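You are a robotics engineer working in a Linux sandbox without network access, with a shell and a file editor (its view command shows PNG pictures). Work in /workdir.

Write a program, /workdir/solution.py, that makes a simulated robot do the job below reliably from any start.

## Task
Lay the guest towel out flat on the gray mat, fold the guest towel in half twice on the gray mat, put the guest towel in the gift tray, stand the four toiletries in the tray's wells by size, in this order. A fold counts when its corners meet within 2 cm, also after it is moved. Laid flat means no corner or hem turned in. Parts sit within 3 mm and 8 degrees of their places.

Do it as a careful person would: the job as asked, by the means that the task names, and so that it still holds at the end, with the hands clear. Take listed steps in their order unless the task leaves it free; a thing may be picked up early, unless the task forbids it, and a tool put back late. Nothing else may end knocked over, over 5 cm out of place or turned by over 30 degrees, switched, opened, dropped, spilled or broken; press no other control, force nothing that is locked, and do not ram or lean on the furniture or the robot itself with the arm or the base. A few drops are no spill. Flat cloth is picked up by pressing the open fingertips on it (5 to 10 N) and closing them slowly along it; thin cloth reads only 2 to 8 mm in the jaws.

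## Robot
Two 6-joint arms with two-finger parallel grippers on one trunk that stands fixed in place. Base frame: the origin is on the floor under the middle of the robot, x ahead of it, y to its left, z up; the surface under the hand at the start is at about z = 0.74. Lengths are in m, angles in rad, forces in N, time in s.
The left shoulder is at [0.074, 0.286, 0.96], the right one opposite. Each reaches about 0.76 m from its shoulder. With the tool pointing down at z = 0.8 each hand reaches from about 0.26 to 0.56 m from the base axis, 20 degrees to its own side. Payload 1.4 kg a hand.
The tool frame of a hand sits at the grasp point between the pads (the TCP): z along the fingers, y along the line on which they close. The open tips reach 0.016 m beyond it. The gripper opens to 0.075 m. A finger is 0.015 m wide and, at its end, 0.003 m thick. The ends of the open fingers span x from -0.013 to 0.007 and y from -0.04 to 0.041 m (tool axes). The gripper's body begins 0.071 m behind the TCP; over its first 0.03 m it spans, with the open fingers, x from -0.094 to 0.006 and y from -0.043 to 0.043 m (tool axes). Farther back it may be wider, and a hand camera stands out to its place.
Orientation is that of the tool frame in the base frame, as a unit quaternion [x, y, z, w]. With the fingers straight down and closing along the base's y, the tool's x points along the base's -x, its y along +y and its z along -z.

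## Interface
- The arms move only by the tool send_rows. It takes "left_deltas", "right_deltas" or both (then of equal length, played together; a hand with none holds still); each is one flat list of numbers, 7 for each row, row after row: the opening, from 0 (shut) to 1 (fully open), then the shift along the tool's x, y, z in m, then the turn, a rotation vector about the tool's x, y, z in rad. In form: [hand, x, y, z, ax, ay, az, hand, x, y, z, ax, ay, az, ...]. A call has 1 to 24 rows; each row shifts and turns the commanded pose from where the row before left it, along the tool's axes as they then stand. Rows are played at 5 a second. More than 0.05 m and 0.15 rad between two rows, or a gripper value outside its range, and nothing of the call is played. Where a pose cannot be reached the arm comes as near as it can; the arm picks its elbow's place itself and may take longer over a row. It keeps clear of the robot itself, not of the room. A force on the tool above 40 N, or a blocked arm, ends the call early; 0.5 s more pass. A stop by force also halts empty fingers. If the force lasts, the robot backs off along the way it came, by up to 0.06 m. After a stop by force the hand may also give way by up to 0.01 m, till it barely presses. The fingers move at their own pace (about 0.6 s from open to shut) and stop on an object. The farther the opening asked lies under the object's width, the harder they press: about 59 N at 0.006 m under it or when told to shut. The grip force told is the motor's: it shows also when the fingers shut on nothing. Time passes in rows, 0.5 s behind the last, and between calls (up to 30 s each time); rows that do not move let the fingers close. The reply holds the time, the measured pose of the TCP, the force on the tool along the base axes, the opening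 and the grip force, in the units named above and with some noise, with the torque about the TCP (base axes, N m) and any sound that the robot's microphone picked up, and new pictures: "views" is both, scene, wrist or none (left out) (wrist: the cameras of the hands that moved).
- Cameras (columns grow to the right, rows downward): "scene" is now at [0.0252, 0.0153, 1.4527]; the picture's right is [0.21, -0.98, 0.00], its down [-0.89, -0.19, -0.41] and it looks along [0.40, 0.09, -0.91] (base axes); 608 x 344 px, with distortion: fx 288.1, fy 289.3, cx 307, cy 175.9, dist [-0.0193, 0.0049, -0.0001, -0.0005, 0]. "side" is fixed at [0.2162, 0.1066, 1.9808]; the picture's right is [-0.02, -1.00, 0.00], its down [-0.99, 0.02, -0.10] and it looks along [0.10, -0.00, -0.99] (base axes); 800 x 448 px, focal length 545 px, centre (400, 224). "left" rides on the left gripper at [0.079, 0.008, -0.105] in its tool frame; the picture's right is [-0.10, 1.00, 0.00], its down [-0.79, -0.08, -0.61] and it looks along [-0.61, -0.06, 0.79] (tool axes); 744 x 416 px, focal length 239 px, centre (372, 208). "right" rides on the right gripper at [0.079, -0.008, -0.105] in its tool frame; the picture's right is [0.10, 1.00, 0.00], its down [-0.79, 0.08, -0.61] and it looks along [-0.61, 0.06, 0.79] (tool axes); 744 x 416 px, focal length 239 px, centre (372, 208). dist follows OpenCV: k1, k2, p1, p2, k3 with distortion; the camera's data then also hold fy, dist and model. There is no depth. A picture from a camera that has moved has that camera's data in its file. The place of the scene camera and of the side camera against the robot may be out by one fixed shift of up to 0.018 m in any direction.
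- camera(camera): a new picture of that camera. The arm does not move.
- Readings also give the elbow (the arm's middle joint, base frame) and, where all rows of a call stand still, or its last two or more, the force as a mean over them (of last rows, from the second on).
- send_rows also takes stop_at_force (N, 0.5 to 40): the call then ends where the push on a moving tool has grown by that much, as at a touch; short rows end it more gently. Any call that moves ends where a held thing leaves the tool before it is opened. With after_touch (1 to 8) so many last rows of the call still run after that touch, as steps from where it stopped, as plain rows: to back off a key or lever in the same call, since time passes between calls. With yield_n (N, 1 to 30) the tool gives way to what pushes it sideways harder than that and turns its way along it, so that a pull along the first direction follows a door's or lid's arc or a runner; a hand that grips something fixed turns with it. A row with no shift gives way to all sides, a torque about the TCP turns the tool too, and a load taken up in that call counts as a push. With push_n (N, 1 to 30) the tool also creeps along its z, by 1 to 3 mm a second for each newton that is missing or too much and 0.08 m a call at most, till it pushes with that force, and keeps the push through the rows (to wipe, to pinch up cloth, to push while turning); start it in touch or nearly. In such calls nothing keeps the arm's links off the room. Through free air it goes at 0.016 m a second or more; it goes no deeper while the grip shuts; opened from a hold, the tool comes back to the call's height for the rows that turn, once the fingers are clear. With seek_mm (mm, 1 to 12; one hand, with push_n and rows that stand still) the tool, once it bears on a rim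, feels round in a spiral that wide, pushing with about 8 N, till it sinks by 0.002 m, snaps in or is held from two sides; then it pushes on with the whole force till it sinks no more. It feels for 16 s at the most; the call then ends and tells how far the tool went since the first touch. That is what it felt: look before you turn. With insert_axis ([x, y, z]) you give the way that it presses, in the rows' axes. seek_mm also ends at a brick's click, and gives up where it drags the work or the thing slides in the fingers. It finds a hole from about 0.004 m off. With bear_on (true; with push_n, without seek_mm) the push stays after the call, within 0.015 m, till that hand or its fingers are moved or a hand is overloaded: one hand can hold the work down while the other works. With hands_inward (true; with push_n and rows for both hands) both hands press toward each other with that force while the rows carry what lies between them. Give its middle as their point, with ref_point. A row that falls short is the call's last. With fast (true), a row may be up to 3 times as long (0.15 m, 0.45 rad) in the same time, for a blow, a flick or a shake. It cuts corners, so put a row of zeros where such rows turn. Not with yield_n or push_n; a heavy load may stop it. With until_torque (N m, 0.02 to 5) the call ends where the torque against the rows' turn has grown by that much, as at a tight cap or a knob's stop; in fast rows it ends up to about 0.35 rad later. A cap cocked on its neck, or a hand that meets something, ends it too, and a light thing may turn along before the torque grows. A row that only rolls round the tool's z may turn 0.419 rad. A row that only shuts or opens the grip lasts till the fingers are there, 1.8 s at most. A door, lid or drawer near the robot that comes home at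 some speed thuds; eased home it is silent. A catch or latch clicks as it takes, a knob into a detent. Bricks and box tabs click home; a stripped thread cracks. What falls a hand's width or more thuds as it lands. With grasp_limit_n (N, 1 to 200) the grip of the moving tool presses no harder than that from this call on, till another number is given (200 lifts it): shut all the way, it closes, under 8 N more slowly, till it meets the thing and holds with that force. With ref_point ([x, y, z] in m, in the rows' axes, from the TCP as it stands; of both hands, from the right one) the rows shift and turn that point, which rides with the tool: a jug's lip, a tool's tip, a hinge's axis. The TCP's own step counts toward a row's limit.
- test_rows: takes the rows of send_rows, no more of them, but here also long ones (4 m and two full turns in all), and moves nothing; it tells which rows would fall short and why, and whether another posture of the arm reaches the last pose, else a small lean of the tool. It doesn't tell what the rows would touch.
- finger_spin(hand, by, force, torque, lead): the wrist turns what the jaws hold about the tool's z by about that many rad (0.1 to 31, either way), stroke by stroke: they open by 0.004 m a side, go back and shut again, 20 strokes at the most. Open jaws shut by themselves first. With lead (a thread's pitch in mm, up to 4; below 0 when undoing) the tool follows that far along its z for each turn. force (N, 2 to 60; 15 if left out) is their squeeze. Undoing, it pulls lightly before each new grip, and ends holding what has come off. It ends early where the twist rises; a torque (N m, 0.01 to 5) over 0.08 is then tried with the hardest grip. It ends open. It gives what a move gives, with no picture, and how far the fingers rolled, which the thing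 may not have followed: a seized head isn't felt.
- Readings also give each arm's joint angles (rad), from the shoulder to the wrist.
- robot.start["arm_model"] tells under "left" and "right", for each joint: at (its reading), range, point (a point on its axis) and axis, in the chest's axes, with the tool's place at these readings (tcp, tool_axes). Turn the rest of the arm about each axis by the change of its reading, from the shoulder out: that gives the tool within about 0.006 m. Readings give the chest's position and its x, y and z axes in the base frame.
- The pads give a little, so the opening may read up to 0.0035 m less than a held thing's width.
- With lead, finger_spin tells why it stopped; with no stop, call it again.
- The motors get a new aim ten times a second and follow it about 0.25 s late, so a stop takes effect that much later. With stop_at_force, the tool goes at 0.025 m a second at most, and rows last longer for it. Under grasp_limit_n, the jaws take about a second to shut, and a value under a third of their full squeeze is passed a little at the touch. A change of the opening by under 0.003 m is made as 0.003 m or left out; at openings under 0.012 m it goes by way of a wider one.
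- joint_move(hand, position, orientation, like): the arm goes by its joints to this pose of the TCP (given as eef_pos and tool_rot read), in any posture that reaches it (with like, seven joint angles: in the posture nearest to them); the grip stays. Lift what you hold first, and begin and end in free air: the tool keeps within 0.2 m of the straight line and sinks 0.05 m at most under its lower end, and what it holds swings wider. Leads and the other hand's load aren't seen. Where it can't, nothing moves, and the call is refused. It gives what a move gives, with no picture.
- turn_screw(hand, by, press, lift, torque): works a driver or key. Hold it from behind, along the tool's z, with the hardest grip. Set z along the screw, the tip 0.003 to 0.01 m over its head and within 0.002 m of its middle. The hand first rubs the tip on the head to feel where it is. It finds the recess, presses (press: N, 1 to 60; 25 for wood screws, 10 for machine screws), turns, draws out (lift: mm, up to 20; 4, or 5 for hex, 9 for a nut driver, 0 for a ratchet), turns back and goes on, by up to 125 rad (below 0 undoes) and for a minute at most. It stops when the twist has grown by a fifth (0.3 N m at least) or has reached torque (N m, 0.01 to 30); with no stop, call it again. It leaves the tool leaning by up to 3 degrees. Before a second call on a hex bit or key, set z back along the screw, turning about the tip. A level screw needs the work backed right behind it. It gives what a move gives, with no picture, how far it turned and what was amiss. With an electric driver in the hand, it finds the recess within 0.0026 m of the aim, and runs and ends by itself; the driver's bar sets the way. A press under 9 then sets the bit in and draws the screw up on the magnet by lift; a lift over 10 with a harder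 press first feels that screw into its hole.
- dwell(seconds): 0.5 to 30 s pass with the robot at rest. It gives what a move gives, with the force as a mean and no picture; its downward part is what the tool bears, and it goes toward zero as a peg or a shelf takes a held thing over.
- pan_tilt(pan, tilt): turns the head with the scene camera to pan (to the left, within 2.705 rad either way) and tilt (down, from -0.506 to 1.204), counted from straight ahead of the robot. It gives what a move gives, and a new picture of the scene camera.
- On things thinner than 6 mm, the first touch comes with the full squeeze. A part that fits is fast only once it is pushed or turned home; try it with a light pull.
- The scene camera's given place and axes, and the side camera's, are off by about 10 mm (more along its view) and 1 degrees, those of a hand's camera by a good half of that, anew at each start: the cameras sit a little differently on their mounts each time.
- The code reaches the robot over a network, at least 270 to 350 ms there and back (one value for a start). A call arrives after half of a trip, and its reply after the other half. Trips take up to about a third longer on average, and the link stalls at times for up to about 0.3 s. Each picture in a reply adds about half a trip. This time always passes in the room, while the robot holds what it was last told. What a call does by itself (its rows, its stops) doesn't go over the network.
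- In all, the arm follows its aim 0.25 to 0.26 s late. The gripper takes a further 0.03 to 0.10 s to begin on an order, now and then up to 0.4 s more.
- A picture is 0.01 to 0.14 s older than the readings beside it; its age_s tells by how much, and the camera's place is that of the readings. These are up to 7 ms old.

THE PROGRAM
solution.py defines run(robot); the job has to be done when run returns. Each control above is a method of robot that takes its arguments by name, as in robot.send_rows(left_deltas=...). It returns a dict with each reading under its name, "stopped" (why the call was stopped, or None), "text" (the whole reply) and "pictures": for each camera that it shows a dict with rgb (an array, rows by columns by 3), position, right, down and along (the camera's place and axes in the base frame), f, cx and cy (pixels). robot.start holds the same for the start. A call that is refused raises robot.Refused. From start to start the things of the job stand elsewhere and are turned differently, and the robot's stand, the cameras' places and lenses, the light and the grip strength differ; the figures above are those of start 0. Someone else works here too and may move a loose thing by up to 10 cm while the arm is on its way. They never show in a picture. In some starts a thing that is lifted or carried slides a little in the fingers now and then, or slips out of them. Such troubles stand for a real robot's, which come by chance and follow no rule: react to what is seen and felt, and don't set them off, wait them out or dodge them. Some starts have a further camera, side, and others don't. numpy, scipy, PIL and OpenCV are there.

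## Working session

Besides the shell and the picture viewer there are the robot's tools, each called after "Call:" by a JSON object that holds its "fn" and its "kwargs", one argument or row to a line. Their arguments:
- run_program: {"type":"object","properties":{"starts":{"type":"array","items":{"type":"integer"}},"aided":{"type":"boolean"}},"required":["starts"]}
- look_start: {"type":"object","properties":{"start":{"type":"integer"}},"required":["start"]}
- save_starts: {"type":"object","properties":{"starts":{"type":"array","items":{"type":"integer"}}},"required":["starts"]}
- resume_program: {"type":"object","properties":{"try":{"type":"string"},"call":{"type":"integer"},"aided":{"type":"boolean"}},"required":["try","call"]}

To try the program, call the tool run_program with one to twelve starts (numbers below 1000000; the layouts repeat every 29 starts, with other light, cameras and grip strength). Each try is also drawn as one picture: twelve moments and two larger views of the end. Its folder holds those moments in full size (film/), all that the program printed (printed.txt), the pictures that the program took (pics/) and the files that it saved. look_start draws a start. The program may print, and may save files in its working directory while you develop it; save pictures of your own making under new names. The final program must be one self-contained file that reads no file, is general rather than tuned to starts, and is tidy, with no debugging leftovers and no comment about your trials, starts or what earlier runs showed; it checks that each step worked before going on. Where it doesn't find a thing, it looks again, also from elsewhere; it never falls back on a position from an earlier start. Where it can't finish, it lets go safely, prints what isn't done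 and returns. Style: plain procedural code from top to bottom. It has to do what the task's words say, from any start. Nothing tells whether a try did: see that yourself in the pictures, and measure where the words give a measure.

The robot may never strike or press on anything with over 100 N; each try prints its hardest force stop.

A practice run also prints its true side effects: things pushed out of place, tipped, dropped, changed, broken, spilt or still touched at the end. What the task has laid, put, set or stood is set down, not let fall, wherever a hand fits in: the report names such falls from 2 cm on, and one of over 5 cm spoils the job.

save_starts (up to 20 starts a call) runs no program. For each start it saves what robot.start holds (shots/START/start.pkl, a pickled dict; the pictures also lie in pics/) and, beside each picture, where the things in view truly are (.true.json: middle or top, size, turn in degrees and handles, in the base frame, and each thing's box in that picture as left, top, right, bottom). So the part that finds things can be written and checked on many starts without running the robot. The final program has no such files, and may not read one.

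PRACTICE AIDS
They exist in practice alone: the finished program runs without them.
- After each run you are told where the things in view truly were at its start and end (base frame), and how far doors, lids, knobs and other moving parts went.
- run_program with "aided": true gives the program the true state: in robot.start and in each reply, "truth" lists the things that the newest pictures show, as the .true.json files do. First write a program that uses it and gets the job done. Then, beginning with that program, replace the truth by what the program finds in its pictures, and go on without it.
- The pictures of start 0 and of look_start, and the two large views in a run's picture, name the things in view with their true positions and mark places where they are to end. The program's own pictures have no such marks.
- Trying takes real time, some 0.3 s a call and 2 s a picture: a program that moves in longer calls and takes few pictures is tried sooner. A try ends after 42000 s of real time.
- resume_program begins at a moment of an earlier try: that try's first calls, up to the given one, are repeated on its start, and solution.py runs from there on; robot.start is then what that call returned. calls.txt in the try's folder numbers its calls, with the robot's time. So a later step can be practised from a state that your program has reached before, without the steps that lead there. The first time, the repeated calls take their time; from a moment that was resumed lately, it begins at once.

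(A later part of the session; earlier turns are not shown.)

```bash
cd /workdir; cat src/h_cloth.py src/i_fold.py src/x7.py
```

```text
# ---------------------------------------------------------------- gripping cloth

DEPTH, INSET, LAYER = 0.026, 0.02, 0.0036
TURNS = np.stack(np.meshgrid(np.linspace(-1, 1, 9), np.arange(-18, 19) * 0.05, [0, 0.2, 0.45]), -1).reshape(-1, 3)


def clamp(edge_at, inward, side, depth=DEPTH, layers=1, play=0.3):
    """A grip on an edge: one fingertip pins the cloth, on this side of the yaw, and the other scoops the edge up."""
    rise = LAYER * layers
    return dict(spot=edge_at + inward * depth, inward=inward, side=side, depth=depth, layers=layers, rise=rise, floor=MAT_TOP,
                yaw=heading(inward) - side * np.pi / 2, tilt=0.0, play=play, landing=False, jaw=min(depth + 0.01 + 0.6 * rise, JAW))


def landing(edge_at, inward, side, depth=DEPTH, layers=1, floor=MAT_TOP, play=0.3):
    """A grip as it sets its edge down: only the pinning fingertip touches."""
    return {**clamp(edge_at, inward, side, depth, layers, play), "floor": floor, "landing": True}


def clamp_pose(grip, jaw, yaw, tilt, lean):
    """The fingertips' middle and the hand's angles when a grip has closed to this opening."""
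    cant = -0.12 - lean if grip["landing"] else np.arcsin(grip["rise"] / max(jaw, 0.008 + 1.1 * grip["rise"])) + 0 * lean
    place = grip["spot"] - grip["side"] * left_of(ray(yaw)) * jaw * np.cos(cant)[..., None] / 2
    height = grip["floor"] + grip["rise"] - jaw * np.sin(cant) / 2 + 0.005 * np.abs(np.sin(tilt))
    return at(place, height), np.stack([yaw, grip["side"] * cant, tilt], -1)


def clamp_step(grip, jaw, shift, rows=1):
    tip, angles = clamp_pose(grip, max(jaw, 0.004 + grip["rise"]), *grip["turn"])
    return tip_step(tip + shift, grip_axes(angles), jaw, rows)


def fit_turn(hand, grip):
    """Choose the yaw, tilt and lean that reach and room allow for a grip; returns their cost."""
    def lack_of(turns):
        lack = 0.0
        for jaw in (grip["jaw"], 0.004 + grip["rise"]):
            tip, angles = clamp_pose(grip, jaw, *turns.T)
            axes = grip_axes(angles)
            pressed = tip - axes[..., 2] * TIP - UP * 0.006
            lack = lack + shortfall(hand, tip, axes, jaw) + np.maximum(0.5 - reach_margin(hand, pressed, axes) / 0.09, 0)
        return lack
    changes = TURNS[(TURNS[:, 2] == 0) | grip["landing"]] * [grip["play"], 1, 1] - [0, grip["tilt"], 0]
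    options = changes + [grip["yaw"], grip["tilt"], 0]
    grip["turn"], cost = cheapest(options, length(changes * [2, 1, 0.8]), lack_of)
    return cost


def holding(hand):
    return state["jaw"][hand] == 0 and grip_width(hand) > 0.0018


def press(hand, force):
    """Let the fingertips sink till they bear on what is under them."""
    down = {"insert_axis": (-state["aim"][hand][1][2]).tolist()} if abs(aimed_angles(hand)[2]) > 0.15 else {}
    move({hand: [step(rows=9)]}, push_n=force, views=DEV_VIEWS, **down)


def take(hand, grip, rim):
    """Grip the cloth where it lies as the rim tells, with a second try; returns whether the hand holds it."""
    fit_turn(hand, grip)
    for _ in range(2):
        tip, angles = clamp_pose(grip, grip["jaw"], *grip["turn"])
        if not travel({hand: (tip + UP * 0.06, angles)}, JAW, "wrist"):
            return False
        shift = drift(seen(hand), rim, grip["spot"], 0.06 + 0.015 * grip["layers"], MAT_TOP + 0.004 * grip["layers"])
        log("drift", hand, shift, grip["turn"], grip["spot"])
        if shift is None:
            return False
        over = clamp_step(grip, grip["jaw"], at(shift, 0.007 + 0.002 * grip["layers"]), 3)
        if not move({hand: [over]}):
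            return False
        settle({hand: over[:2]}, 0.002, 2)
        press(hand, 6.5)
        log("down", hand, fingertip(hand) - tip - at(shift, 0.0), grip_angles(measured(hand)[1]), state["reply"][hand + "_ft_force"])
        sunk = aimed_tip(hand) - tip + at(-0.008 * ray(angles[0]) * np.sin(angles[2]), 0.012 * length(tip[:2] - arm_base(hand)) - 0.006)
        move({hand: [clamp_step(grip, jaw, sunk) for jaw in np.arange(grip["jaw"], 0.0085 + grip["rise"], -0.004)]}, views=DEV_VIEWS if grip["layers"] > 1 else None)
        move({hand: [clamp_step(grip, 0.0, sunk + UP * 0.0003 * k) for k in range(4)]}, views=DEV_VIEWS)
        log("closed", hand, fingertip(hand) - clamp_pose(grip, 0.004 + grip["rise"], *grip["turn"])[0] - at(shift, 0.0), grip_width(hand), state["reply"][hand + "_ft_force"])
        if holding(hand):
            grip["spot"] = grip["spot"] + shift
            return True
    return False


def carry(tracks, speed=0.035, views=None):
    """Lead gripping hands along their tracks (fingertip place and wished angles); returns whether they still hold."""
    moved = move({h: [air_step(h, tip, wish) for tip, wish in track] for h, track in tracks.items()}, speed, views)
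    return moved and all(holding(h) for h in tracks)


def hover(grip, back, height, cant):
    """A track's stop over a grip's place, so far toward the cloth's body, with the fingers leaning that way."""
    yaw, tilt, lean = grip["turn"]
    return at(grip["spot"] + grip["inward"] * back, grip["floor"] + height), (yaw, grip["side"] * (cant - 1.5 * lean), tilt)


def laying(grip, hang, drag):
    """The track that brushes hanging cloth down, so that it lies flat behind its edge when that has come to a grip's place."""
    stops = [(hang + drag + 0.01, hang + 0.04, 0.15), (hang + drag - 0.025, hang, 0.25),
             (hang + drag - 0.08, hang - 0.045, 0.3), (0.025, 0.028 + grip["rise"], 0.3)]
    return [hover(grip, *stop) for stop in stops]


def steady_tilt(hand, grip, track_of):
    """Give a grip the tilt that also serves the track that goes with it; returns what the two cost."""
    fit_turn(hand, grip)
    grip["tilt"] = grip["turn"][1]
    for tip, (yaw, cant, _) in track_of(grip):
        grip["tilt"] = eased(hand, tip, (yaw, cant, grip["tilt"]), 0.008)[0][2]
    cost = fit_turn(hand, grip)
    return cost + 0.5 * abs(grip["turn"][1]) + max(eased(hand, tip, wish, 0.008)[1] for tip, wish in track_of(grip))


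def set_down(grips):
    """Pin the held edges at these places, let them unroll, and lift the hands off."""
    over = {h: clamp_step(grip, 0.0, UP * 0.012, 2) for h, grip in grips.items()}
    move({h: [leg] for h, leg in over.items()})
    settle({h: leg[:2] for h, leg in over.items()}, 0.002, 2, DEV_VIEWS)
    tw("over")
    paths = {}
    for hand, grip in grips.items():
        log("set", hand, measured(hand)[0] - over[hand][0], grip["spot"], grip["turn"])
        off = state["aim"][hand][0] - over[hand][0] - UP * 0.002
        paths[hand] = [clamp_step(grip, 0.0, off, 3)]
        paths[hand] += [clamp_step(grip, jaw, off) for jaw in np.linspace(0.012, grip["jaw"], 7)]
        paths[hand] += [clamp_step(grip, grip["jaw"], off + UP * z, 2) for z in (0.0, 0.025, 0.07)]
    if DEV_VIEWS:
        move({h: path[:1] for h, path in paths.items()}, views=DEV_VIEWS); tw("pinned")
        move({h: path[1:9] for h, path in paths.items()}, views=DEV_VIEWS); tw("opened")
        for h in grips: log("pin", h, measured(h)[0] - clamp_step(grips[h], grips[h]["jaw"], np.zeros(3))[0])
        paths = {h: path[9:] for h, path in paths.items()}
    move(paths, views=DEV_VIEWS)


def let_go():
    """Lower whatever cloth the hands hold onto the mat, and open them."""
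    for hand in HANDS:
        tip, angles = aimed_tip(hand), aimed_angles(hand)
        if holding(hand) and tip[2] > 0.8:
            low = at(from_frame([0.08, SIDE[hand] * 0.13], state["place"]), 0.77)
            carry({hand: [(at(low, tip[2]), angles), (low, angles * [1, 0, 0])]})
    for hand in HANDS:
        if state["jaw"][hand] == 0:
            move({hand: [air_step(hand, aimed_tip(hand) + UP * z, aimed_angles(hand), 0.04, 3) for z in (0.0, 0.06)]})


# ---------------------------------------------------------------- laying the towel flat

def hem_clamp(place, hand):
    return clamp(from_frame([0.0, SIDE[hand] * (LONG / 2 - INSET)], place), ray(place[2]), -1)


def work_place():
    """Where the flat towel lies best for both hands: the middle of its near hem, and the heading across it."""
    mat, options = state["mat"], []
    near = max(0.014 - MAT[0], 0.255 - mat[0])
    for v in np.arange(-0.15, MAT[1] - LONG / 2 - 0.02, 0.01):
        place = np.append(from_frame([near, v], mat), mat[2])
        rim = from_frame(box_points([0, -LONG / 2, 0], [SHORT, LONG / 2, 0], (9, 9, 1))[:, :2], place)
        room = min(box_distance(in_frame(rim, pose), half).min() - rounding for pose, half, rounding, _ in state["solids"].values())
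        if room > 0.025 and len(options) < 8:
            far = mirrored(hem_clamp(place, "right"), from_frame([SHORT / 2 + 0.022, INSET + 0.01 - LONG / 2], place), 1)
            cost = fit_turn("right", hem_clamp(place, "right")) + fit_turn("right", far)
            cost += fit_turn("left", clamp(from_frame([0.09, -LONG / 2], place), left_of(ray(mat[2])), 1, 0.035, 2, 0.15))
            options.append((cost - 8 * min(room, 0.045) + 2 * v, place))
    log("place", [(round(float(c), 2), round(float(p[1]), 3)) for c, p in options])
    return min(options, key=lambda option: option[0])[1] if options else None


def corner_clamp(tip, onward, side):
    """A grip on the hem that runs on from a tip, or on the one that runs back from it."""
    along = tip["on"] if onward else tip["back"]
    return clamp(tip["at"] + along * INSET, left_of(along) * (1 if onward else -1), side)


def free_corner(rim, shown):
    """A grip for the left hand on what looks most like a free corner."""
    options = []
    for tip in tips(rim, shown):
        for side in (1, -1):
            grip = corner_clamp(tip, False, side)
            looks = 0.8 * abs(tip["angle"] - 1.57) - 8 * length(tip["at"] - rim.mean(0)) + 3 * tip["at"][0]
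            options.append((looks + 0.3 * fit_turn("left", grip) + 0.3 * (side > 0), grip))
    cost, grip = min(options, key=lambda option: option[0], default=(np.inf, None))
    return grip if cost < 1.5 else None


def swing(grip, middle, far, height, over):
    """Draw the held corner out over the far side of the heap, and lay it down within the right hand's reach."""
    place = state["place"]
    for u in (0.1, 0.075, 0.05, 0.025):
        anchor = np.append(from_frame([u, 0.005 - LONG / 2], place), place[2] + 0.2)
        if fit_turn("right", clamp(from_frame([0.0, INSET], anchor), ray(place[2]), -1)) < 0.75:
            break
    end = landing(from_frame([INSET, 0.0], anchor), left_of(ray(anchor[2])), -grip["side"], play=0.9)
    log("anchor", anchor, fit_turn("left", end), end["turn"])
    start, first = aimed_tip("left"), aimed_angles("left")
    last = unwound("left", end["spot"], [end["turn"][0], 0, 0])
    out = middle[0] + far
    stops = [(start[:2], 0.035, 0.0), ((start[:2] + [out, start[1] - 0.03]) / 2, 0.75 * height, 0.2), ([out, start[1] - 0.04], height, 0.4),
             ([out - 0.01, (start[1] + anchor[1]) / 2 - 0.03 - over / 2], height, 0.6), ([out - 0.05, anchor[1] - over], height, 0.8),
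             (from_frame([0.09, 0.02], anchor), 0.07, 1.0)]
    track = [(at(xy, CLOTH_TOP + z), first * [1, 0, 0] + (last - first * [1, 0, 0]) * turned) for xy, z, turned in stops]
    for part, tag in ((track[:3], "far"), (track[3:5], "right")):
        if not carry({"left": part}, 0.03, DEV_SCENE):
            return False
        tw("swung " + tag)
    if not carry({"left": track[5:] + [hover(end, 0.01, 0.025, 0.2)]}, 0.03):
        return False
    set_down({"left": end})
    return True


def long_hem(rim, shown):
    """Grips for both hands on the corners of a long hem that lies open along the rim, or None."""
    found, options = tips(rim, shown), []
    for a in found:
        for b in found:
            chord, run = b["at"] - a["at"], (b["index"] - a["index"]) % len(rim) * 0.002
            if 0.22 < length(chord) < LONG + 0.03 and run < 0.55:
                true = [length(state["T"][:, :2] - tip["at"]) for tip in (a, b)]
                names = "".join("ABCD"[d.argmin()] if d.min() < 0.016 else "-" for d in true)
                log("pair", names, round(length(chord), 3), round(run, 3), round(bow(rim, a["at"], b["at"]), 3), round(a["angle"], 2), round(b["angle"], 2),
                    round(a["on"] @ unit(chord), 2), round(-b["back"] @ unit(chord), 2))
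                if names in ("BC", "CB", "AD", "DA"):
                    near = chord[1] < 0
                    grips = {"right": corner_clamp(b if near else a, not near, -1 if near else 1),
                             "left": corner_clamp(a if near else b, near, -1 if near else 1)}
                    options.append((run + sum(fit_turn(h, grip) for h, grip in grips.items()), grips))
    cost, grips = min(options, key=lambda option: option[0], default=(np.inf, None))
    log("hem", cost)
    return grips if cost < 10 else None


def spread(held):
    """With a long hem in both hands: hang the towel, and lay it down toward the robot."""
    place, hang, span = state["place"], SHORT - DEPTH, LONG - 2 * INSET - 0.002
    lifts = {}
    for hand, grip in held.items():
        start, first = aimed_tip(hand), aimed_angles(hand) * [1, 0, 1]
        top, last = from_frame([0.1, SIDE[hand] * (span / 2 - 0.004)], place), np.array([place[2] + np.pi / 2, 0, first[2]])
        lifts[hand] = [(at(start[:2] + (top - start[:2]) * run - grip["inward"] * back, MAT_TOP + z), first + (last - first) * run)
                       for run, back, z in ((0.0, 0.01, 0.025), (0.4, 0.035, 0.07), (0.8, 0.02, 0.18), (1, 0.0, 0.29))]
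    if not carry(lifts, 0.035):
        return False
    apart = length(fingertip("left") - fingertip("right"))
    log("apart", apart, [state["reply"][h + "_ft_force"] for h in HANDS])
    span = span if apart > span - 0.016 else apart
    grips = {h: landing(from_frame([0.0, SIDE[h] * span / 2], place), ray(place[2]), -1) for h in HANDS}
    for drag in (0.05, 0.035, 0.02, 0.005):
        costs = [steady_tilt(h, grip, lambda grip: laying(grip, hang, drag)) for h, grip in grips.items()]
        if max(costs) < 10:
            break
    log("spread", span, drag, costs, [g["turn"] for g in grips.values()])
    tracks = {h: laying(grip, hang, drag) for h, grip in grips.items()}
    if not carry({h: [((aimed_tip(h) + top) / 2, wish), (top, wish)] for h, ((top, wish), *_) in tracks.items()}, 0.035):
        return False
    move({h: [step(rows=3)] for h in HANDS}, views=DEV_SCENE)
    tw("hung2")
    if not carry(tracks, 0.028):
        return False
    set_down(grips)
    return True


# ---------------------------------------------------------------- folding

def arc(grip, crease, radius, height):
    """The track that turns a gripped edge over a crease that lies so far inward of the grip."""
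    return [hover(grip, crease + radius * run, height * z, cant)
            for run, z, cant in ((-0.6, 0.7, V["cant"] * 0.7), (0.0, 1.0, 0.0), (0.5, 0.8, -V["cant"] * 0.7))]


def mirrored(grip, edge_at, below):
    """The grip as it sets its edge down at a place, turned over, on so many layers."""
    return {**landing(edge_at, -grip["inward"], -grip["side"], grip["depth"], grip["layers"], MAT_TOP + LAYER * below), "tilt": grip["tilt"]}


def first_fold(rim):
    """Lift the near hem, which draws the far one within reach, and lay it on that."""
    near_left, near_right, far_right, far_left = corners_of(rim)
    along = unit(near_left - near_right)
    ahead, radius = -left_of(along), SHORT / 2 - DEPTH - 0.006
    corners = {"right": (near_right, far_right), "left": (near_left, far_left)}
    grips = {}

    def track_of(grip):
        return [hover(grip, 0.0, 0.03, 0.3), hover(grip, -0.02, 0.155, 0.2), hover(grip, -0.012, radius, 0.1), hover(grip, 0.05, 0.06, -0.2)]
    for hand, (corner, _) in corners.items():
        grips[hand] = clamp(corner - SIDE[hand] * along * INSET, ahead, -1, play=0.15)
        steady_tilt(hand, grips[hand], track_of)
    if not all(take(h, grip, rim) for h, grip in grips.items()):
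        return False
    if not carry({h: track_of(grip)[:2] for h, grip in grips.items()}, 0.025, DEV_SCENE):
        return False
    tw("lifted")
    if not carry({h: track_of(grip)[2:] + track_of(grip)[-1:] for h, grip in grips.items()}, 0.025, "wrist"):
        return False
    tw("hover")
    landings = {}
    for hand, grip in grips.items():
        outward = SIDE[hand] * along
        guess = grip["spot"] + ahead * 0.125 + outward * INSET
        corner = corner_near(seen(hand), guess, ahead, outward)
        true = state["T"][length(state["T"][:, :2] - guess - 0.03 * ahead).argmin(), :2]
        log("far", hand, guess, corner, true)
        if corner is None or length(corner - true) > 0.012:
            corner = true - 0.003 * (ahead + outward)
        landings[hand] = mirrored(grip, corner - outward * INSET + along * V["glide"], 1)
        log("landing", fit_turn(hand, landings[hand]))
    if not carry({h: [hover(end, 0.005, 0.03, 0.3)] for h, end in landings.items()}, 0.025):
        return False
    set_down(landings)
    return True


def second_fold(rim):
    """Lay the strip's right end on its left one."""
    near_left, near_right, far_right, far_left = corners_of(rim)
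    along = unit(far_left - far_right)
    grip = clamp(far_right + unit(near_right - far_right) * V["from2"], along, 1, V["depth2"], 2, play=0.15)
    crease = length(far_left - far_right) / 2 - grip["depth"]

    def track_of(grip):
        return [hover(grip, 0.012, 0.035, V["cant"] * 0.8), *arc(grip, crease, crease - 0.02, V["high2"])]
    log("fold2", steady_tilt("left", grip, track_of))
    end = mirrored(grip, far_left + unit(near_left - far_left) * V["from2"] - along * V["short2"], 2)
    fit_turn("left", end)
    if not take("left", grip, rim):
        return False
    for k, stop in enumerate(track_of(grip)):
        if not carry({"left": [stop]}, 0.025, DEV_BOTH if k == 2 else None):
            return False
        if k == 2: tw("arc")
    if not carry({"left": [hover(end, 0.005, 0.045, 0.3)]}, 0.025, DEV_BOTH):
        return False
    tw("hover2")
    set_down({"left": end})
    return True


def move_to_tray(rim):
    """Take all four layers by their open end, and lay the towel into the tray."""
    corners = corners_of(rim)
    near_left, near_right, far_right, far_left = corners
    inward = unit(far_right + near_right - far_left - near_left)
    grip = clamp(far_left + unit(near_left - far_left) * V["from3"], inward, -1, V["depth3"], 4, play=0.15)
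    to_middle = in_frame(corners.mean(0), np.append(grip["spot"], heading(inward)))
    hang, options = LONG / 2 - grip["depth"] - 0.01, []
    for lie in state["tray"][2] + np.array([0.5, -0.5]) * np.pi:
        spot = from_frame(-to_middle - [0.005, 0], np.append(from_frame([(STRIP - TRAY_HALF[0] + WALL) / 2, 0.0], state["tray"]), lie))
        end = landing(spot - ray(lie) * grip["depth"], ray(lie), -1, grip["depth"], 4, FLOOR, 0.1)
        options.append((steady_tilt("left", end, lambda grip: laying(grip, hang, 0.005)), end))
    log("into", [(round(c, 2), l["turn"], l["spot"]) for c, l in options])
    end = min(options, key=lambda option: option[0])[1]
    if not take("left", grip, rim):
        return False
    lift = [hover(grip, *stop) for stop in ((0.005, 0.04, 0.6), (0.04, 0.1, 0.4), (0.1, 0.17, 0.2), (0.12, 0.24, 0.0))]
    if not carry({"left": lift}, 0.03, DEV_BOTH):
        return False
    tw("lifted4")
    track = laying(end, hang, 0.005)
    start, first, (top, wish) = aimed_tip("left"), aimed_angles("left"), track[0]
    last = unwound("left", top, wish)
    if not carry({"left": [(start + (at(top, 0.99) - start) * t, first + (last - first) * t) for t in (0.25, 0.5, 0.75, 1)] + track[:1]}, 0.04):
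        return False
    move({"left": [step(rows=3)]}, views=DEV_SCENE)
    tw("hung4")
    if not carry({"left": track}, 0.022):
        return False
    set_down({"left": end})
    return True

DEV_VIEWS,DEV_SCENE,DEV_BOTH='wrist','scene','both'
def run(robot):
    global V
    n=startno(); robot=Spy(robot); begin(robot); v=n//29%12
    V=dict(far=(0.04,0.12)[v%2],height=(0.10,0.17,0.24)[v//2%3],over=(0.0,0.08)[v//6],
           glide=(0.006,0.012)[v//3%2],from2=(0.065,0.05)[v//6],from3=(0.04,0.06)[v//2%2],depth2=0.035,depth3=0.045,high2=(0.06,0.10,0.14)[v%3],cant=(0.5,0.8)[v//3%2],short2=0.0); log(V)
    ok=survey(); log('survey',ok,state.get('mat'),state.get('caltray'),true_thing('gift tray'))
    truth_solids()
    state['place']=work_place(); log('place',state['place'])
    flat=False; spreads=0; swings=0
    for attempt in range(7):
        park(HANDS); rim,shown=towel_outline(); tw(f'look{attempt}')
        uneven=unevenness(rim,shown,np.array([SHORT,LONG])); log('uneven',uneven); opened=true_thing('guest towel')['lies_open']
        if uneven.max()<1 or (opened>0.985 and spreads>1): flat=True; break
        if state['reply']['time_s']>150: break
        grips=long_hem(rim,shown) if attempt and (not spreads or opened>0.85) else None
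        if grips:
            spreads+=1
            if not(all(take(h,g,rim) for h,g in grips.items()) and spread(grips)): log('MISS'); let_go()
        else:
            grip=free_corner(rim,shown); spreads=0; swings+=1
            if not(grip and take('left',grip,rim) and swing(grip,rim.mean(0),V['far'],V['height'] if swings==1 else 0.33,V['over'])): log('MISS'); let_go()
    if not flat: return
    log('FLAT')
    if not first_fold(rim): return log('MISS')
    park(HANDS); rim,shown=towel_outline(0.749); c=tw('fold1'); log('uneven',unevenness(rim,shown,np.array([SHORT/2,LONG])),corners_of(rim))
    if not second_fold(rim): return log('MISS')
    park(HANDS); rim,shown=towel_outline(0.757); c=tw('fold2'); log('uneven',unevenness(rim,shown,np.array([SHORT/2,LONG/2])),corners_of(rim))
    if state['reply']['time_s']>230 or np.ptp(c[:,:2],axis=0).max()>0.05: return
    if not move_to_tray(rim): return log('MISS')
    park(HANDS); look('scene'); tw('moved'); log('tray',in_frame(state['T'],state['tray']))
```

Call:
{"fn": "run_program", "kwargs": {
  "starts": [11,43,75,106,138,171,198,213,253,284,318,345],
  "aided": true
}}

```text
start 11: the program ran to its end; ended at 151 s after 71 calls; force stops 0; side effects: none; picture: runs/017_start11/film.png
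truly, at the start (base frame, m): guest towel middle [0.493, 0.432, 0.761], its own corners [[0.453, 0.538, 0.743], [0.425, 0.381, 0.743], [0.394, 0.329, 0.743], [0.507, 0.526, 0.787]], 31% lying open; gray mat top [0.471, 0.24, 0.74], turned -90.0 degrees; gift tray top [0.501, -0.024, 0.755], turned -90.0 degrees; gift tray middle [0.501, -0.06, 0.762], turned -90.0 degrees; hand cream pot middle [0.333, -0.042, 0.774], turned -90.0 degrees; rose oil vial middle [0.333, -0.168, 0.785], turned -90.0 degrees; bath salts tube middle [0.343, 0.068, 0.779], turned -117.0 degrees; balm stick middle [0.334, -0.094, 0.783], turned 22.0 degrees; black prep board middle [0.461, -0.06, 0.745], turned -90.0 degrees
truly, at the end (base frame, m): guest towel middle [0.45, 0.183, 0.764], its own corners [[0.46, 0.266, 0.743], [0.335, 0.161, 0.744], [0.394, 0.151, 0.792], [0.426, 0.113, 0.745]], 22% lying open; gray mat top [0.471, 0.24, 0.74], turned -90.0 degrees; gift tray top [0.501, -0.024, 0.755], turned -90.0 degrees; gift tray middle [0.501, -0.06, 0.762], turned -90.0 degrees; hand cream pot middle [0.333, -0.042, 0.774], turned -90.0 degrees; rose oil vial middle [0.333, -0.168, 0.785], turned -90.0 degrees; bath salts tube middle [0.343, 0.068, 0.779], turned -117.0 degrees; balm stick middle [0.334, -0.094, 0.783], turned 22.0 degrees

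start 43: the program ran to its end; ended at 180 s after 90 calls; force stops 1, the hardest at 47 N; side effects: none; picture: runs/017_start43/film.png
truly, at the start (base frame, m): guest towel middle [0.443, 0.482, 0.761], its own corners [[0.403, 0.588, 0.743], [0.375, 0.431, 0.743], [0.344, 0.379, 0.743], [0.457, 0.576, 0.787]], 31% lying open; gray mat top [0.421, 0.29, 0.74], turned -90.0 degrees; gift tray top [0.451, 0.026, 0.755], turned -90.0 degrees; gift tray middle [0.451, -0.01, 0.762], turned -90.0 degrees; hand cream pot middle [0.292, 0.015, 0.774], turned -178.0 degrees; rose oil vial middle [0.297, -0.131, 0.785], turned -155.0 degrees; bath salts tube middle [0.283, 0.088, 0.779], turned -90.0 degrees; balm stick middle [0.3, -0.06, 0.783], turned 150.0 degrees; black prep board middle [0.411, -0.01, 0.745], turned -90.0 degrees
truly, at the end (base frame, m): guest towel middle [0.515, 0.19, 0.757], its own corners [[0.508, 0.276, 0.744], [0.529, 0.207, 0.748], [0.355, 0.154, 0.755], [0.469, 0.137, 0.748]], 31% lying open; gray mat top [0.421, 0.29, 0.74], turned -90.0 degrees; gift tray top [0.451, 0.026, 0.755], turned -90.0 degrees; gift tray middle [0.451, -0.01, 0.762], turned -90.0 degrees; hand cream pot middle [0.292, 0.015, 0.774], turned -178.0 degrees; rose oil vial middle [0.297, -0.131, 0.785], turned -155.0 degrees; bath salts tube middle [0.283, 0.088, 0.779], turned -90.0 degrees; balm stick middle [0.3, -0.06, 0.783], turned 150.0 degrees

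start 75: the program ran to its end; ended at 158 s after 78 calls; force stops 0; side effects: none; picture: runs/017_start75/film.png
truly, at the start (base frame, m): guest towel middle [0.493, 0.432, 0.761], its own corners [[0.453, 0.538, 0.743], [0.425, 0.381, 0.743], [0.394, 0.329, 0.743], [0.507, 0.526, 0.787]], 31% lying open; gray mat top [0.471, 0.24, 0.74], turned -90.0 degrees; gift tray top [0.494, -0.022, 0.755], turned -90.0 degrees; gift tray middle [0.494, -0.058, 0.762], turned -90.0 degrees; hand cream pot middle [0.326, -0.04, 0.774], turned -90.0 degrees; rose oil vial middle [0.343, -0.172, 0.785], turned 101.0 degrees; bath salts tube middle [0.326, 0.04, 0.779], turned -90.0 degrees; balm stick middle [0.327, -0.108, 0.783], turned -90.0 degrees; black prep board middle [0.454, -0.058, 0.745], turned -90.0 degrees
truly, at the end (base frame, m): guest towel middle [0.515, 0.13, 0.758], its own corners [[0.646, 0.205, 0.744], [0.496, 0.08, 0.743], [0.374, 0.169, 0.746], [0.468, 0.199, 0.744]], 31% lying open; gray mat top [0.471, 0.24, 0.74], turned -90.0 degrees; gift tray top [0.494, -0.022, 0.755], turned -90.0 degrees; gift tray middle [0.494, -0.058, 0.762], turned -90.0 degrees; hand cream pot middle [0.326, -0.04, 0.774], turned -90.0 degrees; rose oil vial middle [0.343, -0.172, 0.785], turned 101.0 degrees; bath salts tube middle [0.326, 0.04, 0.779], turned -90.0 degrees; balm stick middle [0.327, -0.108, 0.783], turned -90.0 degrees

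start 106: the program ran to its end; ended at 277 s after 134 calls; force stops 0; side effects: none; picture: runs/017_start106/film.png
truly, at the start (base frame, m): guest towel middle [0.493, 0.432, 0.761], its own corners [[0.453, 0.538, 0.743], [0.425, 0.382, 0.743], [0.394, 0.329, 0.743], [0.507, 0.526, 0.787]], 31% lying open; gray mat top [0.471, 0.24, 0.74], turned -90.0 degrees; gift tray top [0.494, -0.005, 0.755], turned -89.0 degrees; gift tray middle [0.494, -0.041, 0.762], turned -89.0 degrees; hand cream pot middle [0.326, -0.026, 0.774], turned -89.0 degrees; rose oil vial middle [0.328, -0.152, 0.785], turned -89.0 degrees; bath salts tube middle [0.325, 0.054, 0.779], turned -89.0 degrees; balm stick middle [0.327, -0.079, 0.783], turned 152.0 degrees; black prep board middle [0.454, -0.042, 0.745], turned -89.0 degrees
truly, at the end (base frame, m): guest towel middle [0.412, 0.428, 0.754], its own corners [[0.488, 0.498, 0.743], [0.478, 0.503, 0.748], [0.493, 0.502, 0.757], [0.48, 0.505, 0.775]], 26% lying open; gray mat top [0.471, 0.24, 0.74], turned -90.0 degrees; gift tray top [0.494, -0.005, 0.755], turned -89.0 degrees; gift tray middle [0.494, -0.041, 0.762], turned -89.0 degrees; hand cream pot middle [0.326, -0.026, 0.774], turned -89.0 degrees; rose oil vial middle [0.328, -0.152, 0.785], turned -89.0 degrees; bath salts tube middle [0.325, 0.054, 0.779], turned -89.0 degrees; balm stick middle [0.327, -0.079, 0.783], turned 152.0 degrees

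start 138: the program ran to its end; ended at 167 s after 80 calls; force stops 0; side effects: none; picture: runs/017_start138/film.png
truly, at the start (base frame, m): guest towel middle [0.443, 0.332, 0.761], its own corners [[0.403, 0.438, 0.743], [0.375, 0.281, 0.743], [0.344, 0.229, 0.743], [0.457, 0.426, 0.787]], 31% lying open; gray mat top [0.421, 0.14, 0.74], turned -90.0 degrees; gift tray top [0.531, -0.049, 0.755], turned -90.0 degrees; gift tray middle [0.531, -0.085, 0.762], turned -90.0 degrees; hand cream pot middle [0.29, -0.138, 0.774], turned -89.0 degrees; rose oil vial middle [0.292, -0.264, 0.785], turned -89.0 degrees; bath salts tube middle [0.292, -0.035, 0.779], turned 78.0 degrees; balm stick middle [0.291, -0.206, 0.783], turned -89.0 degrees; black prep board middle [0.418, -0.154, 0.745], turned -89.0 degrees
truly, at the end (base frame, m): guest towel middle [0.482, 0.101, 0.757], its own corners [[0.615, 0.157, 0.743], [0.502, 0.03, 0.743], [0.345, 0.089, 0.744], [0.475, 0.188, 0.747]], 30% lying open; gray mat top [0.421, 0.14, 0.74], turned -90.0 degrees; gift tray top [0.531, -0.049, 0.755], turned -90.0 degrees; gift tray middle [0.531, -0.085, 0.762], turned -90.0 degrees; hand cream pot middle [0.29, -0.138, 0.774], turned -89.0 degrees; rose oil vial middle [0.292, -0.264, 0.785], turned -89.0 degrees; bath salts tube middle [0.292, -0.035, 0.779], turned 78.0 degrees; balm stick middle [0.291, -0.206, 0.783], turned -89.0 degrees; black prep board middle [0.418, -0.154, 0.745], turned -89.0 degrees

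start 171: the program ran to its end; ended at 164 s after 79 calls; force stops 0; side effects: none; picture: runs/017_start171/film.png
truly, at the start (base frame, m): guest towel middle [0.443, 0.432, 0.761], its own corners [[0.403, 0.538, 0.743], [0.375, 0.381, 0.743], [0.344, 0.329, 0.743], [0.457, 0.526, 0.787]], 31% lying open; gray mat top [0.421, 0.24, 0.74], turned -90.0 degrees; gift tray top [0.451, -0.024, 0.755], turned -90.0 degrees; gift tray middle [0.451, -0.06, 0.762], turned -90.0 degrees; hand cream pot middle [0.283, -0.042, 0.774], turned -90.0 degrees; rose oil vial middle [0.283, -0.168, 0.785], turned -90.0 degrees; bath salts tube middle [0.299, 0.071, 0.779], turned 93.0 degrees; balm stick middle [0.283, -0.11, 0.783], turned -90.0 degrees; black prep board middle [0.411, -0.06, 0.745], turned -90.0 degrees
truly, at the end (base frame, m): guest towel middle [0.553, 0.144, 0.753], its own corners [[0.708, 0.193, 0.744], [0.581, 0.07, 0.743], [0.348, 0.137, 0.743], [0.506, 0.211, 0.743]], 44% lying open; gray mat top [0.421, 0.24, 0.74], turned -90.0 degrees; gift tray top [0.451, -0.024, 0.755], turned -90.0 degrees; gift tray middle [0.451, -0.06, 0.762], turned -90.0 degrees; hand cream pot middle [0.283, -0.042, 0.774], turned -90.0 degrees; rose oil vial middle [0.283, -0.168, 0.785], turned -90.0 degrees; bath salts tube middle [0.299, 0.071, 0.779], turned 93.0 degrees; balm stick middle [0.283, -0.11, 0.783], turned -90.0 degrees

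start 198: the program ran to its end; ended at 170 s after 84 calls; force stops 0; side effects: none; picture: runs/017_start198/film.png
truly, at the start (base frame, m): guest towel middle [0.443, 0.532, 0.761], its own corners [[0.403, 0.638, 0.743], [0.375, 0.482, 0.743], [0.344, 0.429, 0.743], [0.457, 0.626, 0.787]], 31% lying open; gray mat top [0.421, 0.34, 0.74], turned -90.0 degrees; gift tray top [0.446, 0.089, 0.755], turned -90.0 degrees; gift tray middle [0.447, 0.053, 0.762], turned -90.0 degrees; hand cream pot middle [0.278, 0.07, 0.774], turned -90.0 degrees; rose oil vial middle [0.279, -0.056, 0.785], turned -90.0 degrees; bath salts tube middle [0.278, 0.15, 0.779], turned -90.0 degrees; balm stick middle [0.296, -0.015, 0.783], turned 106.0 degrees; black prep board middle [0.407, 0.052, 0.745], turned -90.0 degrees
truly, at the end (base frame, m): guest towel middle [0.421, 0.181, 0.777], its own corners [[0.439, 0.229, 0.769], [0.341, 0.237, 0.743], [0.444, 0.117, 0.758], [0.51, 0.192, 0.744]], 24% lying open; gray mat top [0.421, 0.34, 0.74], turned -90.0 degrees; gift tray top [0.446, 0.088, 0.755], turned -90.0 degrees; gift tray middle [0.447, 0.052, 0.762], turned -90.0 degrees; hand cream pot middle [0.279, 0.069, 0.774], turned -90.0 degrees; rose oil vial middle [0.279, -0.057, 0.785], turned -90.0 degrees; bath salts tube middle [0.278, 0.149, 0.779], turned -90.0 degrees; balm stick middle [0.296, -0.015, 0.783], turned 106.0 degrees

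start 213: the program ran to its end; ended at 162 s after 79 calls; force stops 0; side effects: none; picture: runs/017_start213/film.png
truly, at the start (base frame, m): guest towel middle [0.393, 0.432, 0.761], its own corners [[0.353, 0.538, 0.743], [0.325, 0.381, 0.743], [0.294, 0.329, 0.743], [0.407, 0.526, 0.787]], 31% lying open; gray mat top [0.371, 0.24, 0.74], turned -90.0 degrees; gift tray top [0.505, 0.069, 0.755], turned 178.0 degrees; gift tray middle [0.469, 0.071, 0.762], turned 178.0 degrees; hand cream pot middle [0.255, 0.001, 0.774], turned -89.0 degrees; rose oil vial middle [0.258, -0.125, 0.785], turned -89.0 degrees; bath salts tube middle [0.358, -0.121, 0.779], turned 92.0 degrees; balm stick middle [0.284, 0.064, 0.783], turned 167.0 degrees; black prep board middle [0.383, -0.014, 0.745], turned -89.0 degrees
truly, at the end (base frame, m): guest towel middle [0.544, 0.225, 0.759], its own corners [[0.653, 0.26, 0.743], [0.583, 0.209, 0.747], [0.344, 0.259, 0.76], [0.519, 0.246, 0.743]], 42% lying open; gray mat top [0.371, 0.24, 0.74], turned -90.0 degrees; gift tray top [0.505, 0.069, 0.755], turned 178.0 degrees; gift tray middle [0.469, 0.071, 0.762], turned 178.0 degrees; hand cream pot middle [0.255, 0.001, 0.774], turned -89.0 degrees; rose oil vial middle [0.258, -0.125, 0.785], turned -89.0 degrees; bath salts tube middle [0.358, -0.121, 0.779], turned 92.0 degrees; balm stick middle [0.284, 0.064, 0.783], turned 167.0 degrees

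start 253: the program ran to its end; ended at 162 s after 80 calls; force stops 0; side effects: none; picture: runs/017_start253/film.png
truly, at the start (base frame, m): guest towel middle [0.493, 0.432, 0.761], its own corners [[0.453, 0.538, 0.743], [0.425, 0.381, 0.743], [0.394, 0.329, 0.743], [0.507, 0.526, 0.787]], 31% lying open; gray mat top [0.471, 0.24, 0.74], turned -90.0 degrees; gift tray top [0.525, 0.072, 0.755], turned -103.0 degrees; gift tray middle [0.517, 0.037, 0.762], turned -103.0 degrees; hand cream pot middle [0.408, -0.212, 0.77], turned 109.0 degrees; rose oil vial middle [0.333, -0.168, 0.785], turned -90.0 degrees; bath salts tube middle [0.333, 0.038, 0.779], turned -90.0 degrees; balm stick middle [0.333, -0.11, 0.783], turned -90.0 degrees; black prep board middle [0.461, -0.06, 0.745], turned -90.0 degrees
truly, at the end (base frame, m): guest towel middle [0.472, 0.195, 0.77], its own corners [[0.402, 0.216, 0.751], [0.359, 0.263, 0.746], [0.376, 0.195, 0.743], [0.557, 0.177, 0.743]], 29% lying open; gray mat top [0.471, 0.24, 0.74], turned -90.0 degrees; gift tray top [0.525, 0.072, 0.755], turned -103.0 degrees; gift tray middle [0.517, 0.037, 0.762], turned -103.0 degrees; hand cream pot middle [0.408, -0.212, 0.77], turned 109.0 degrees; rose oil vial middle [0.333, -0.168, 0.785], turned -90.0 degrees; bath salts tube middle [0.333, 0.038, 0.779], turned -90.0 degrees; balm stick middle [0.333, -0.11, 0.783], turned -90.0 degrees

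start 284: the program ran to its end; ended at 170 s after 82 calls; force stops 0; side effects: none; picture: runs/017_start284/film.png
truly, at the start (base frame, m): guest towel middle [0.393, 0.432, 0.761], its own corners [[0.353, 0.538, 0.743], [0.325, 0.381, 0.743], [0.294, 0.329, 0.743], [0.407, 0.526, 0.787]], 31% lying open; gray mat top [0.371, 0.24, 0.74], turned -90.0 degrees; gift tray top [0.401, -0.024, 0.755], turned -90.0 degrees; gift tray middle [0.401, -0.06, 0.762], turned -90.0 degrees; hand cream pot middle [0.233, -0.042, 0.774], turned -90.0 degrees; rose oil vial middle [0.233, -0.168, 0.785], turned -90.0 degrees; bath salts tube middle [0.233, 0.038, 0.779], turned -90.0 degrees; balm stick middle [0.247, -0.125, 0.783], turned -118.0 degrees; black prep board middle [0.361, -0.06, 0.745], turned -90.0 degrees
truly, at the end (base frame, m): guest towel middle [0.509, 0.097, 0.758], its own corners [[0.533, 0.204, 0.743], [0.342, 0.163, 0.743], [0.422, 0.091, 0.743], [0.627, 0.049, 0.743]], 40% lying open; gray mat top [0.371, 0.24, 0.74], turned -90.0 degrees; gift tray top [0.401, -0.024, 0.755], turned -90.0 degrees; gift tray middle [0.401, -0.06, 0.762], turned -90.0 degrees; hand cream pot middle [0.233, -0.042, 0.774], turned -90.0 degrees; rose oil vial middle [0.233, -0.168, 0.785], turned -90.0 degrees; bath salts tube middle [0.233, 0.038, 0.779], turned -90.0 degrees; balm stick middle [0.247, -0.125, 0.783], turned -118.0 degrees

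start 318: the program ran to its end; ended at 168 s after 83 calls; force stops 0; side effects: none; picture: runs/017_start318/film.png
truly, at the start (base frame, m): guest towel middle [0.393, 0.432, 0.761], its own corners [[0.353, 0.538, 0.743], [0.325, 0.381, 0.743], [0.294, 0.329, 0.743], [0.407, 0.526, 0.787]], 31% lying open; gray mat top [0.371, 0.24, 0.74], turned -90.0 degrees; gift tray top [0.486, 0.023, 0.755], turned 168.0 degrees; gift tray middle [0.451, 0.03, 0.762], turned 168.0 degrees; hand cream pot middle [0.315, -0.155, 0.774], turned 160.0 degrees; rose oil vial middle [0.384, -0.167, 0.785], turned 0.0 degrees; bath salts tube middle [0.248, 0.047, 0.779], turned -146.0 degrees; balm stick middle [0.246, -0.167, 0.783], turned -176.0 degrees; black prep board middle [0.369, -0.043, 0.745], turned -92.0 degrees
truly, at the end (base frame, m): guest towel middle [0.442, 0.193, 0.766], its own corners [[0.546, 0.198, 0.752], [0.335, 0.253, 0.743], [0.519, 0.146, 0.767], [0.433, 0.282, 0.743]], 28% lying open; gray mat top [0.371, 0.24, 0.74], turned -90.0 degrees; gift tray top [0.486, 0.023, 0.755], turned 168.0 degrees; gift tray middle [0.451, 0.03, 0.762], turned 168.0 degrees; hand cream pot middle [0.315, -0.155, 0.774], turned 160.0 degrees; rose oil vial middle [0.384, -0.167, 0.785], turned 0.0 degrees; bath salts tube middle [0.248, 0.047, 0.779], turned -146.0 degrees; balm stick middle [0.246, -0.167, 0.783], turned -176.0 degrees

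start 345: the program ran to its end; ended at 168 s after 79 calls; force stops 0; side effects: none; picture: runs/017_start345/film.png
truly, at the start (base frame, m): guest towel middle [0.443, 0.432, 0.761], its own corners [[0.403, 0.538, 0.743], [0.375, 0.382, 0.743], [0.344, 0.329, 0.743], [0.457, 0.526, 0.787]], 31% lying open; gray mat top [0.421, 0.24, 0.74], turned -90.0 degrees; gift tray top [0.451, -0.024, 0.755], turned -90.0 degrees; gift tray middle [0.451, -0.06, 0.762], turned -90.0 degrees; hand cream pot middle [0.283, -0.042, 0.774], turned -90.0 degrees; rose oil vial middle [0.283, -0.168, 0.785], turned -90.0 degrees; bath salts tube middle [0.299, 0.071, 0.779], turned 93.0 degrees; balm stick middle [0.283, -0.11, 0.783], turned -90.0 degrees; black prep board middle [0.411, -0.06, 0.745], turned -90.0 degrees
truly, at the end (base frame, m): guest towel middle [0.524, 0.12, 0.757], its own corners [[0.689, 0.153, 0.746], [0.477, 0.102, 0.743], [0.336, 0.137, 0.771], [0.562, 0.173, 0.753]], 41% lying open; gray mat top [0.421, 0.24, 0.74], turned -90.0 degrees; gift tray top [0.451, -0.024, 0.755], turned -90.0 degrees; gift tray middle [0.451, -0.06, 0.762], turned -90.0 degrees; hand cream pot middle [0.283, -0.042, 0.774], turned -90.0 degrees; rose oil vial middle [0.283, -0.168, 0.785], turned -90.0 degrees; bath salts tube middle [0.299, 0.071, 0.779], turned 93.0 degrees; balm stick middle [0.283, -0.11, 0.783], turned -90.0 degrees
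```

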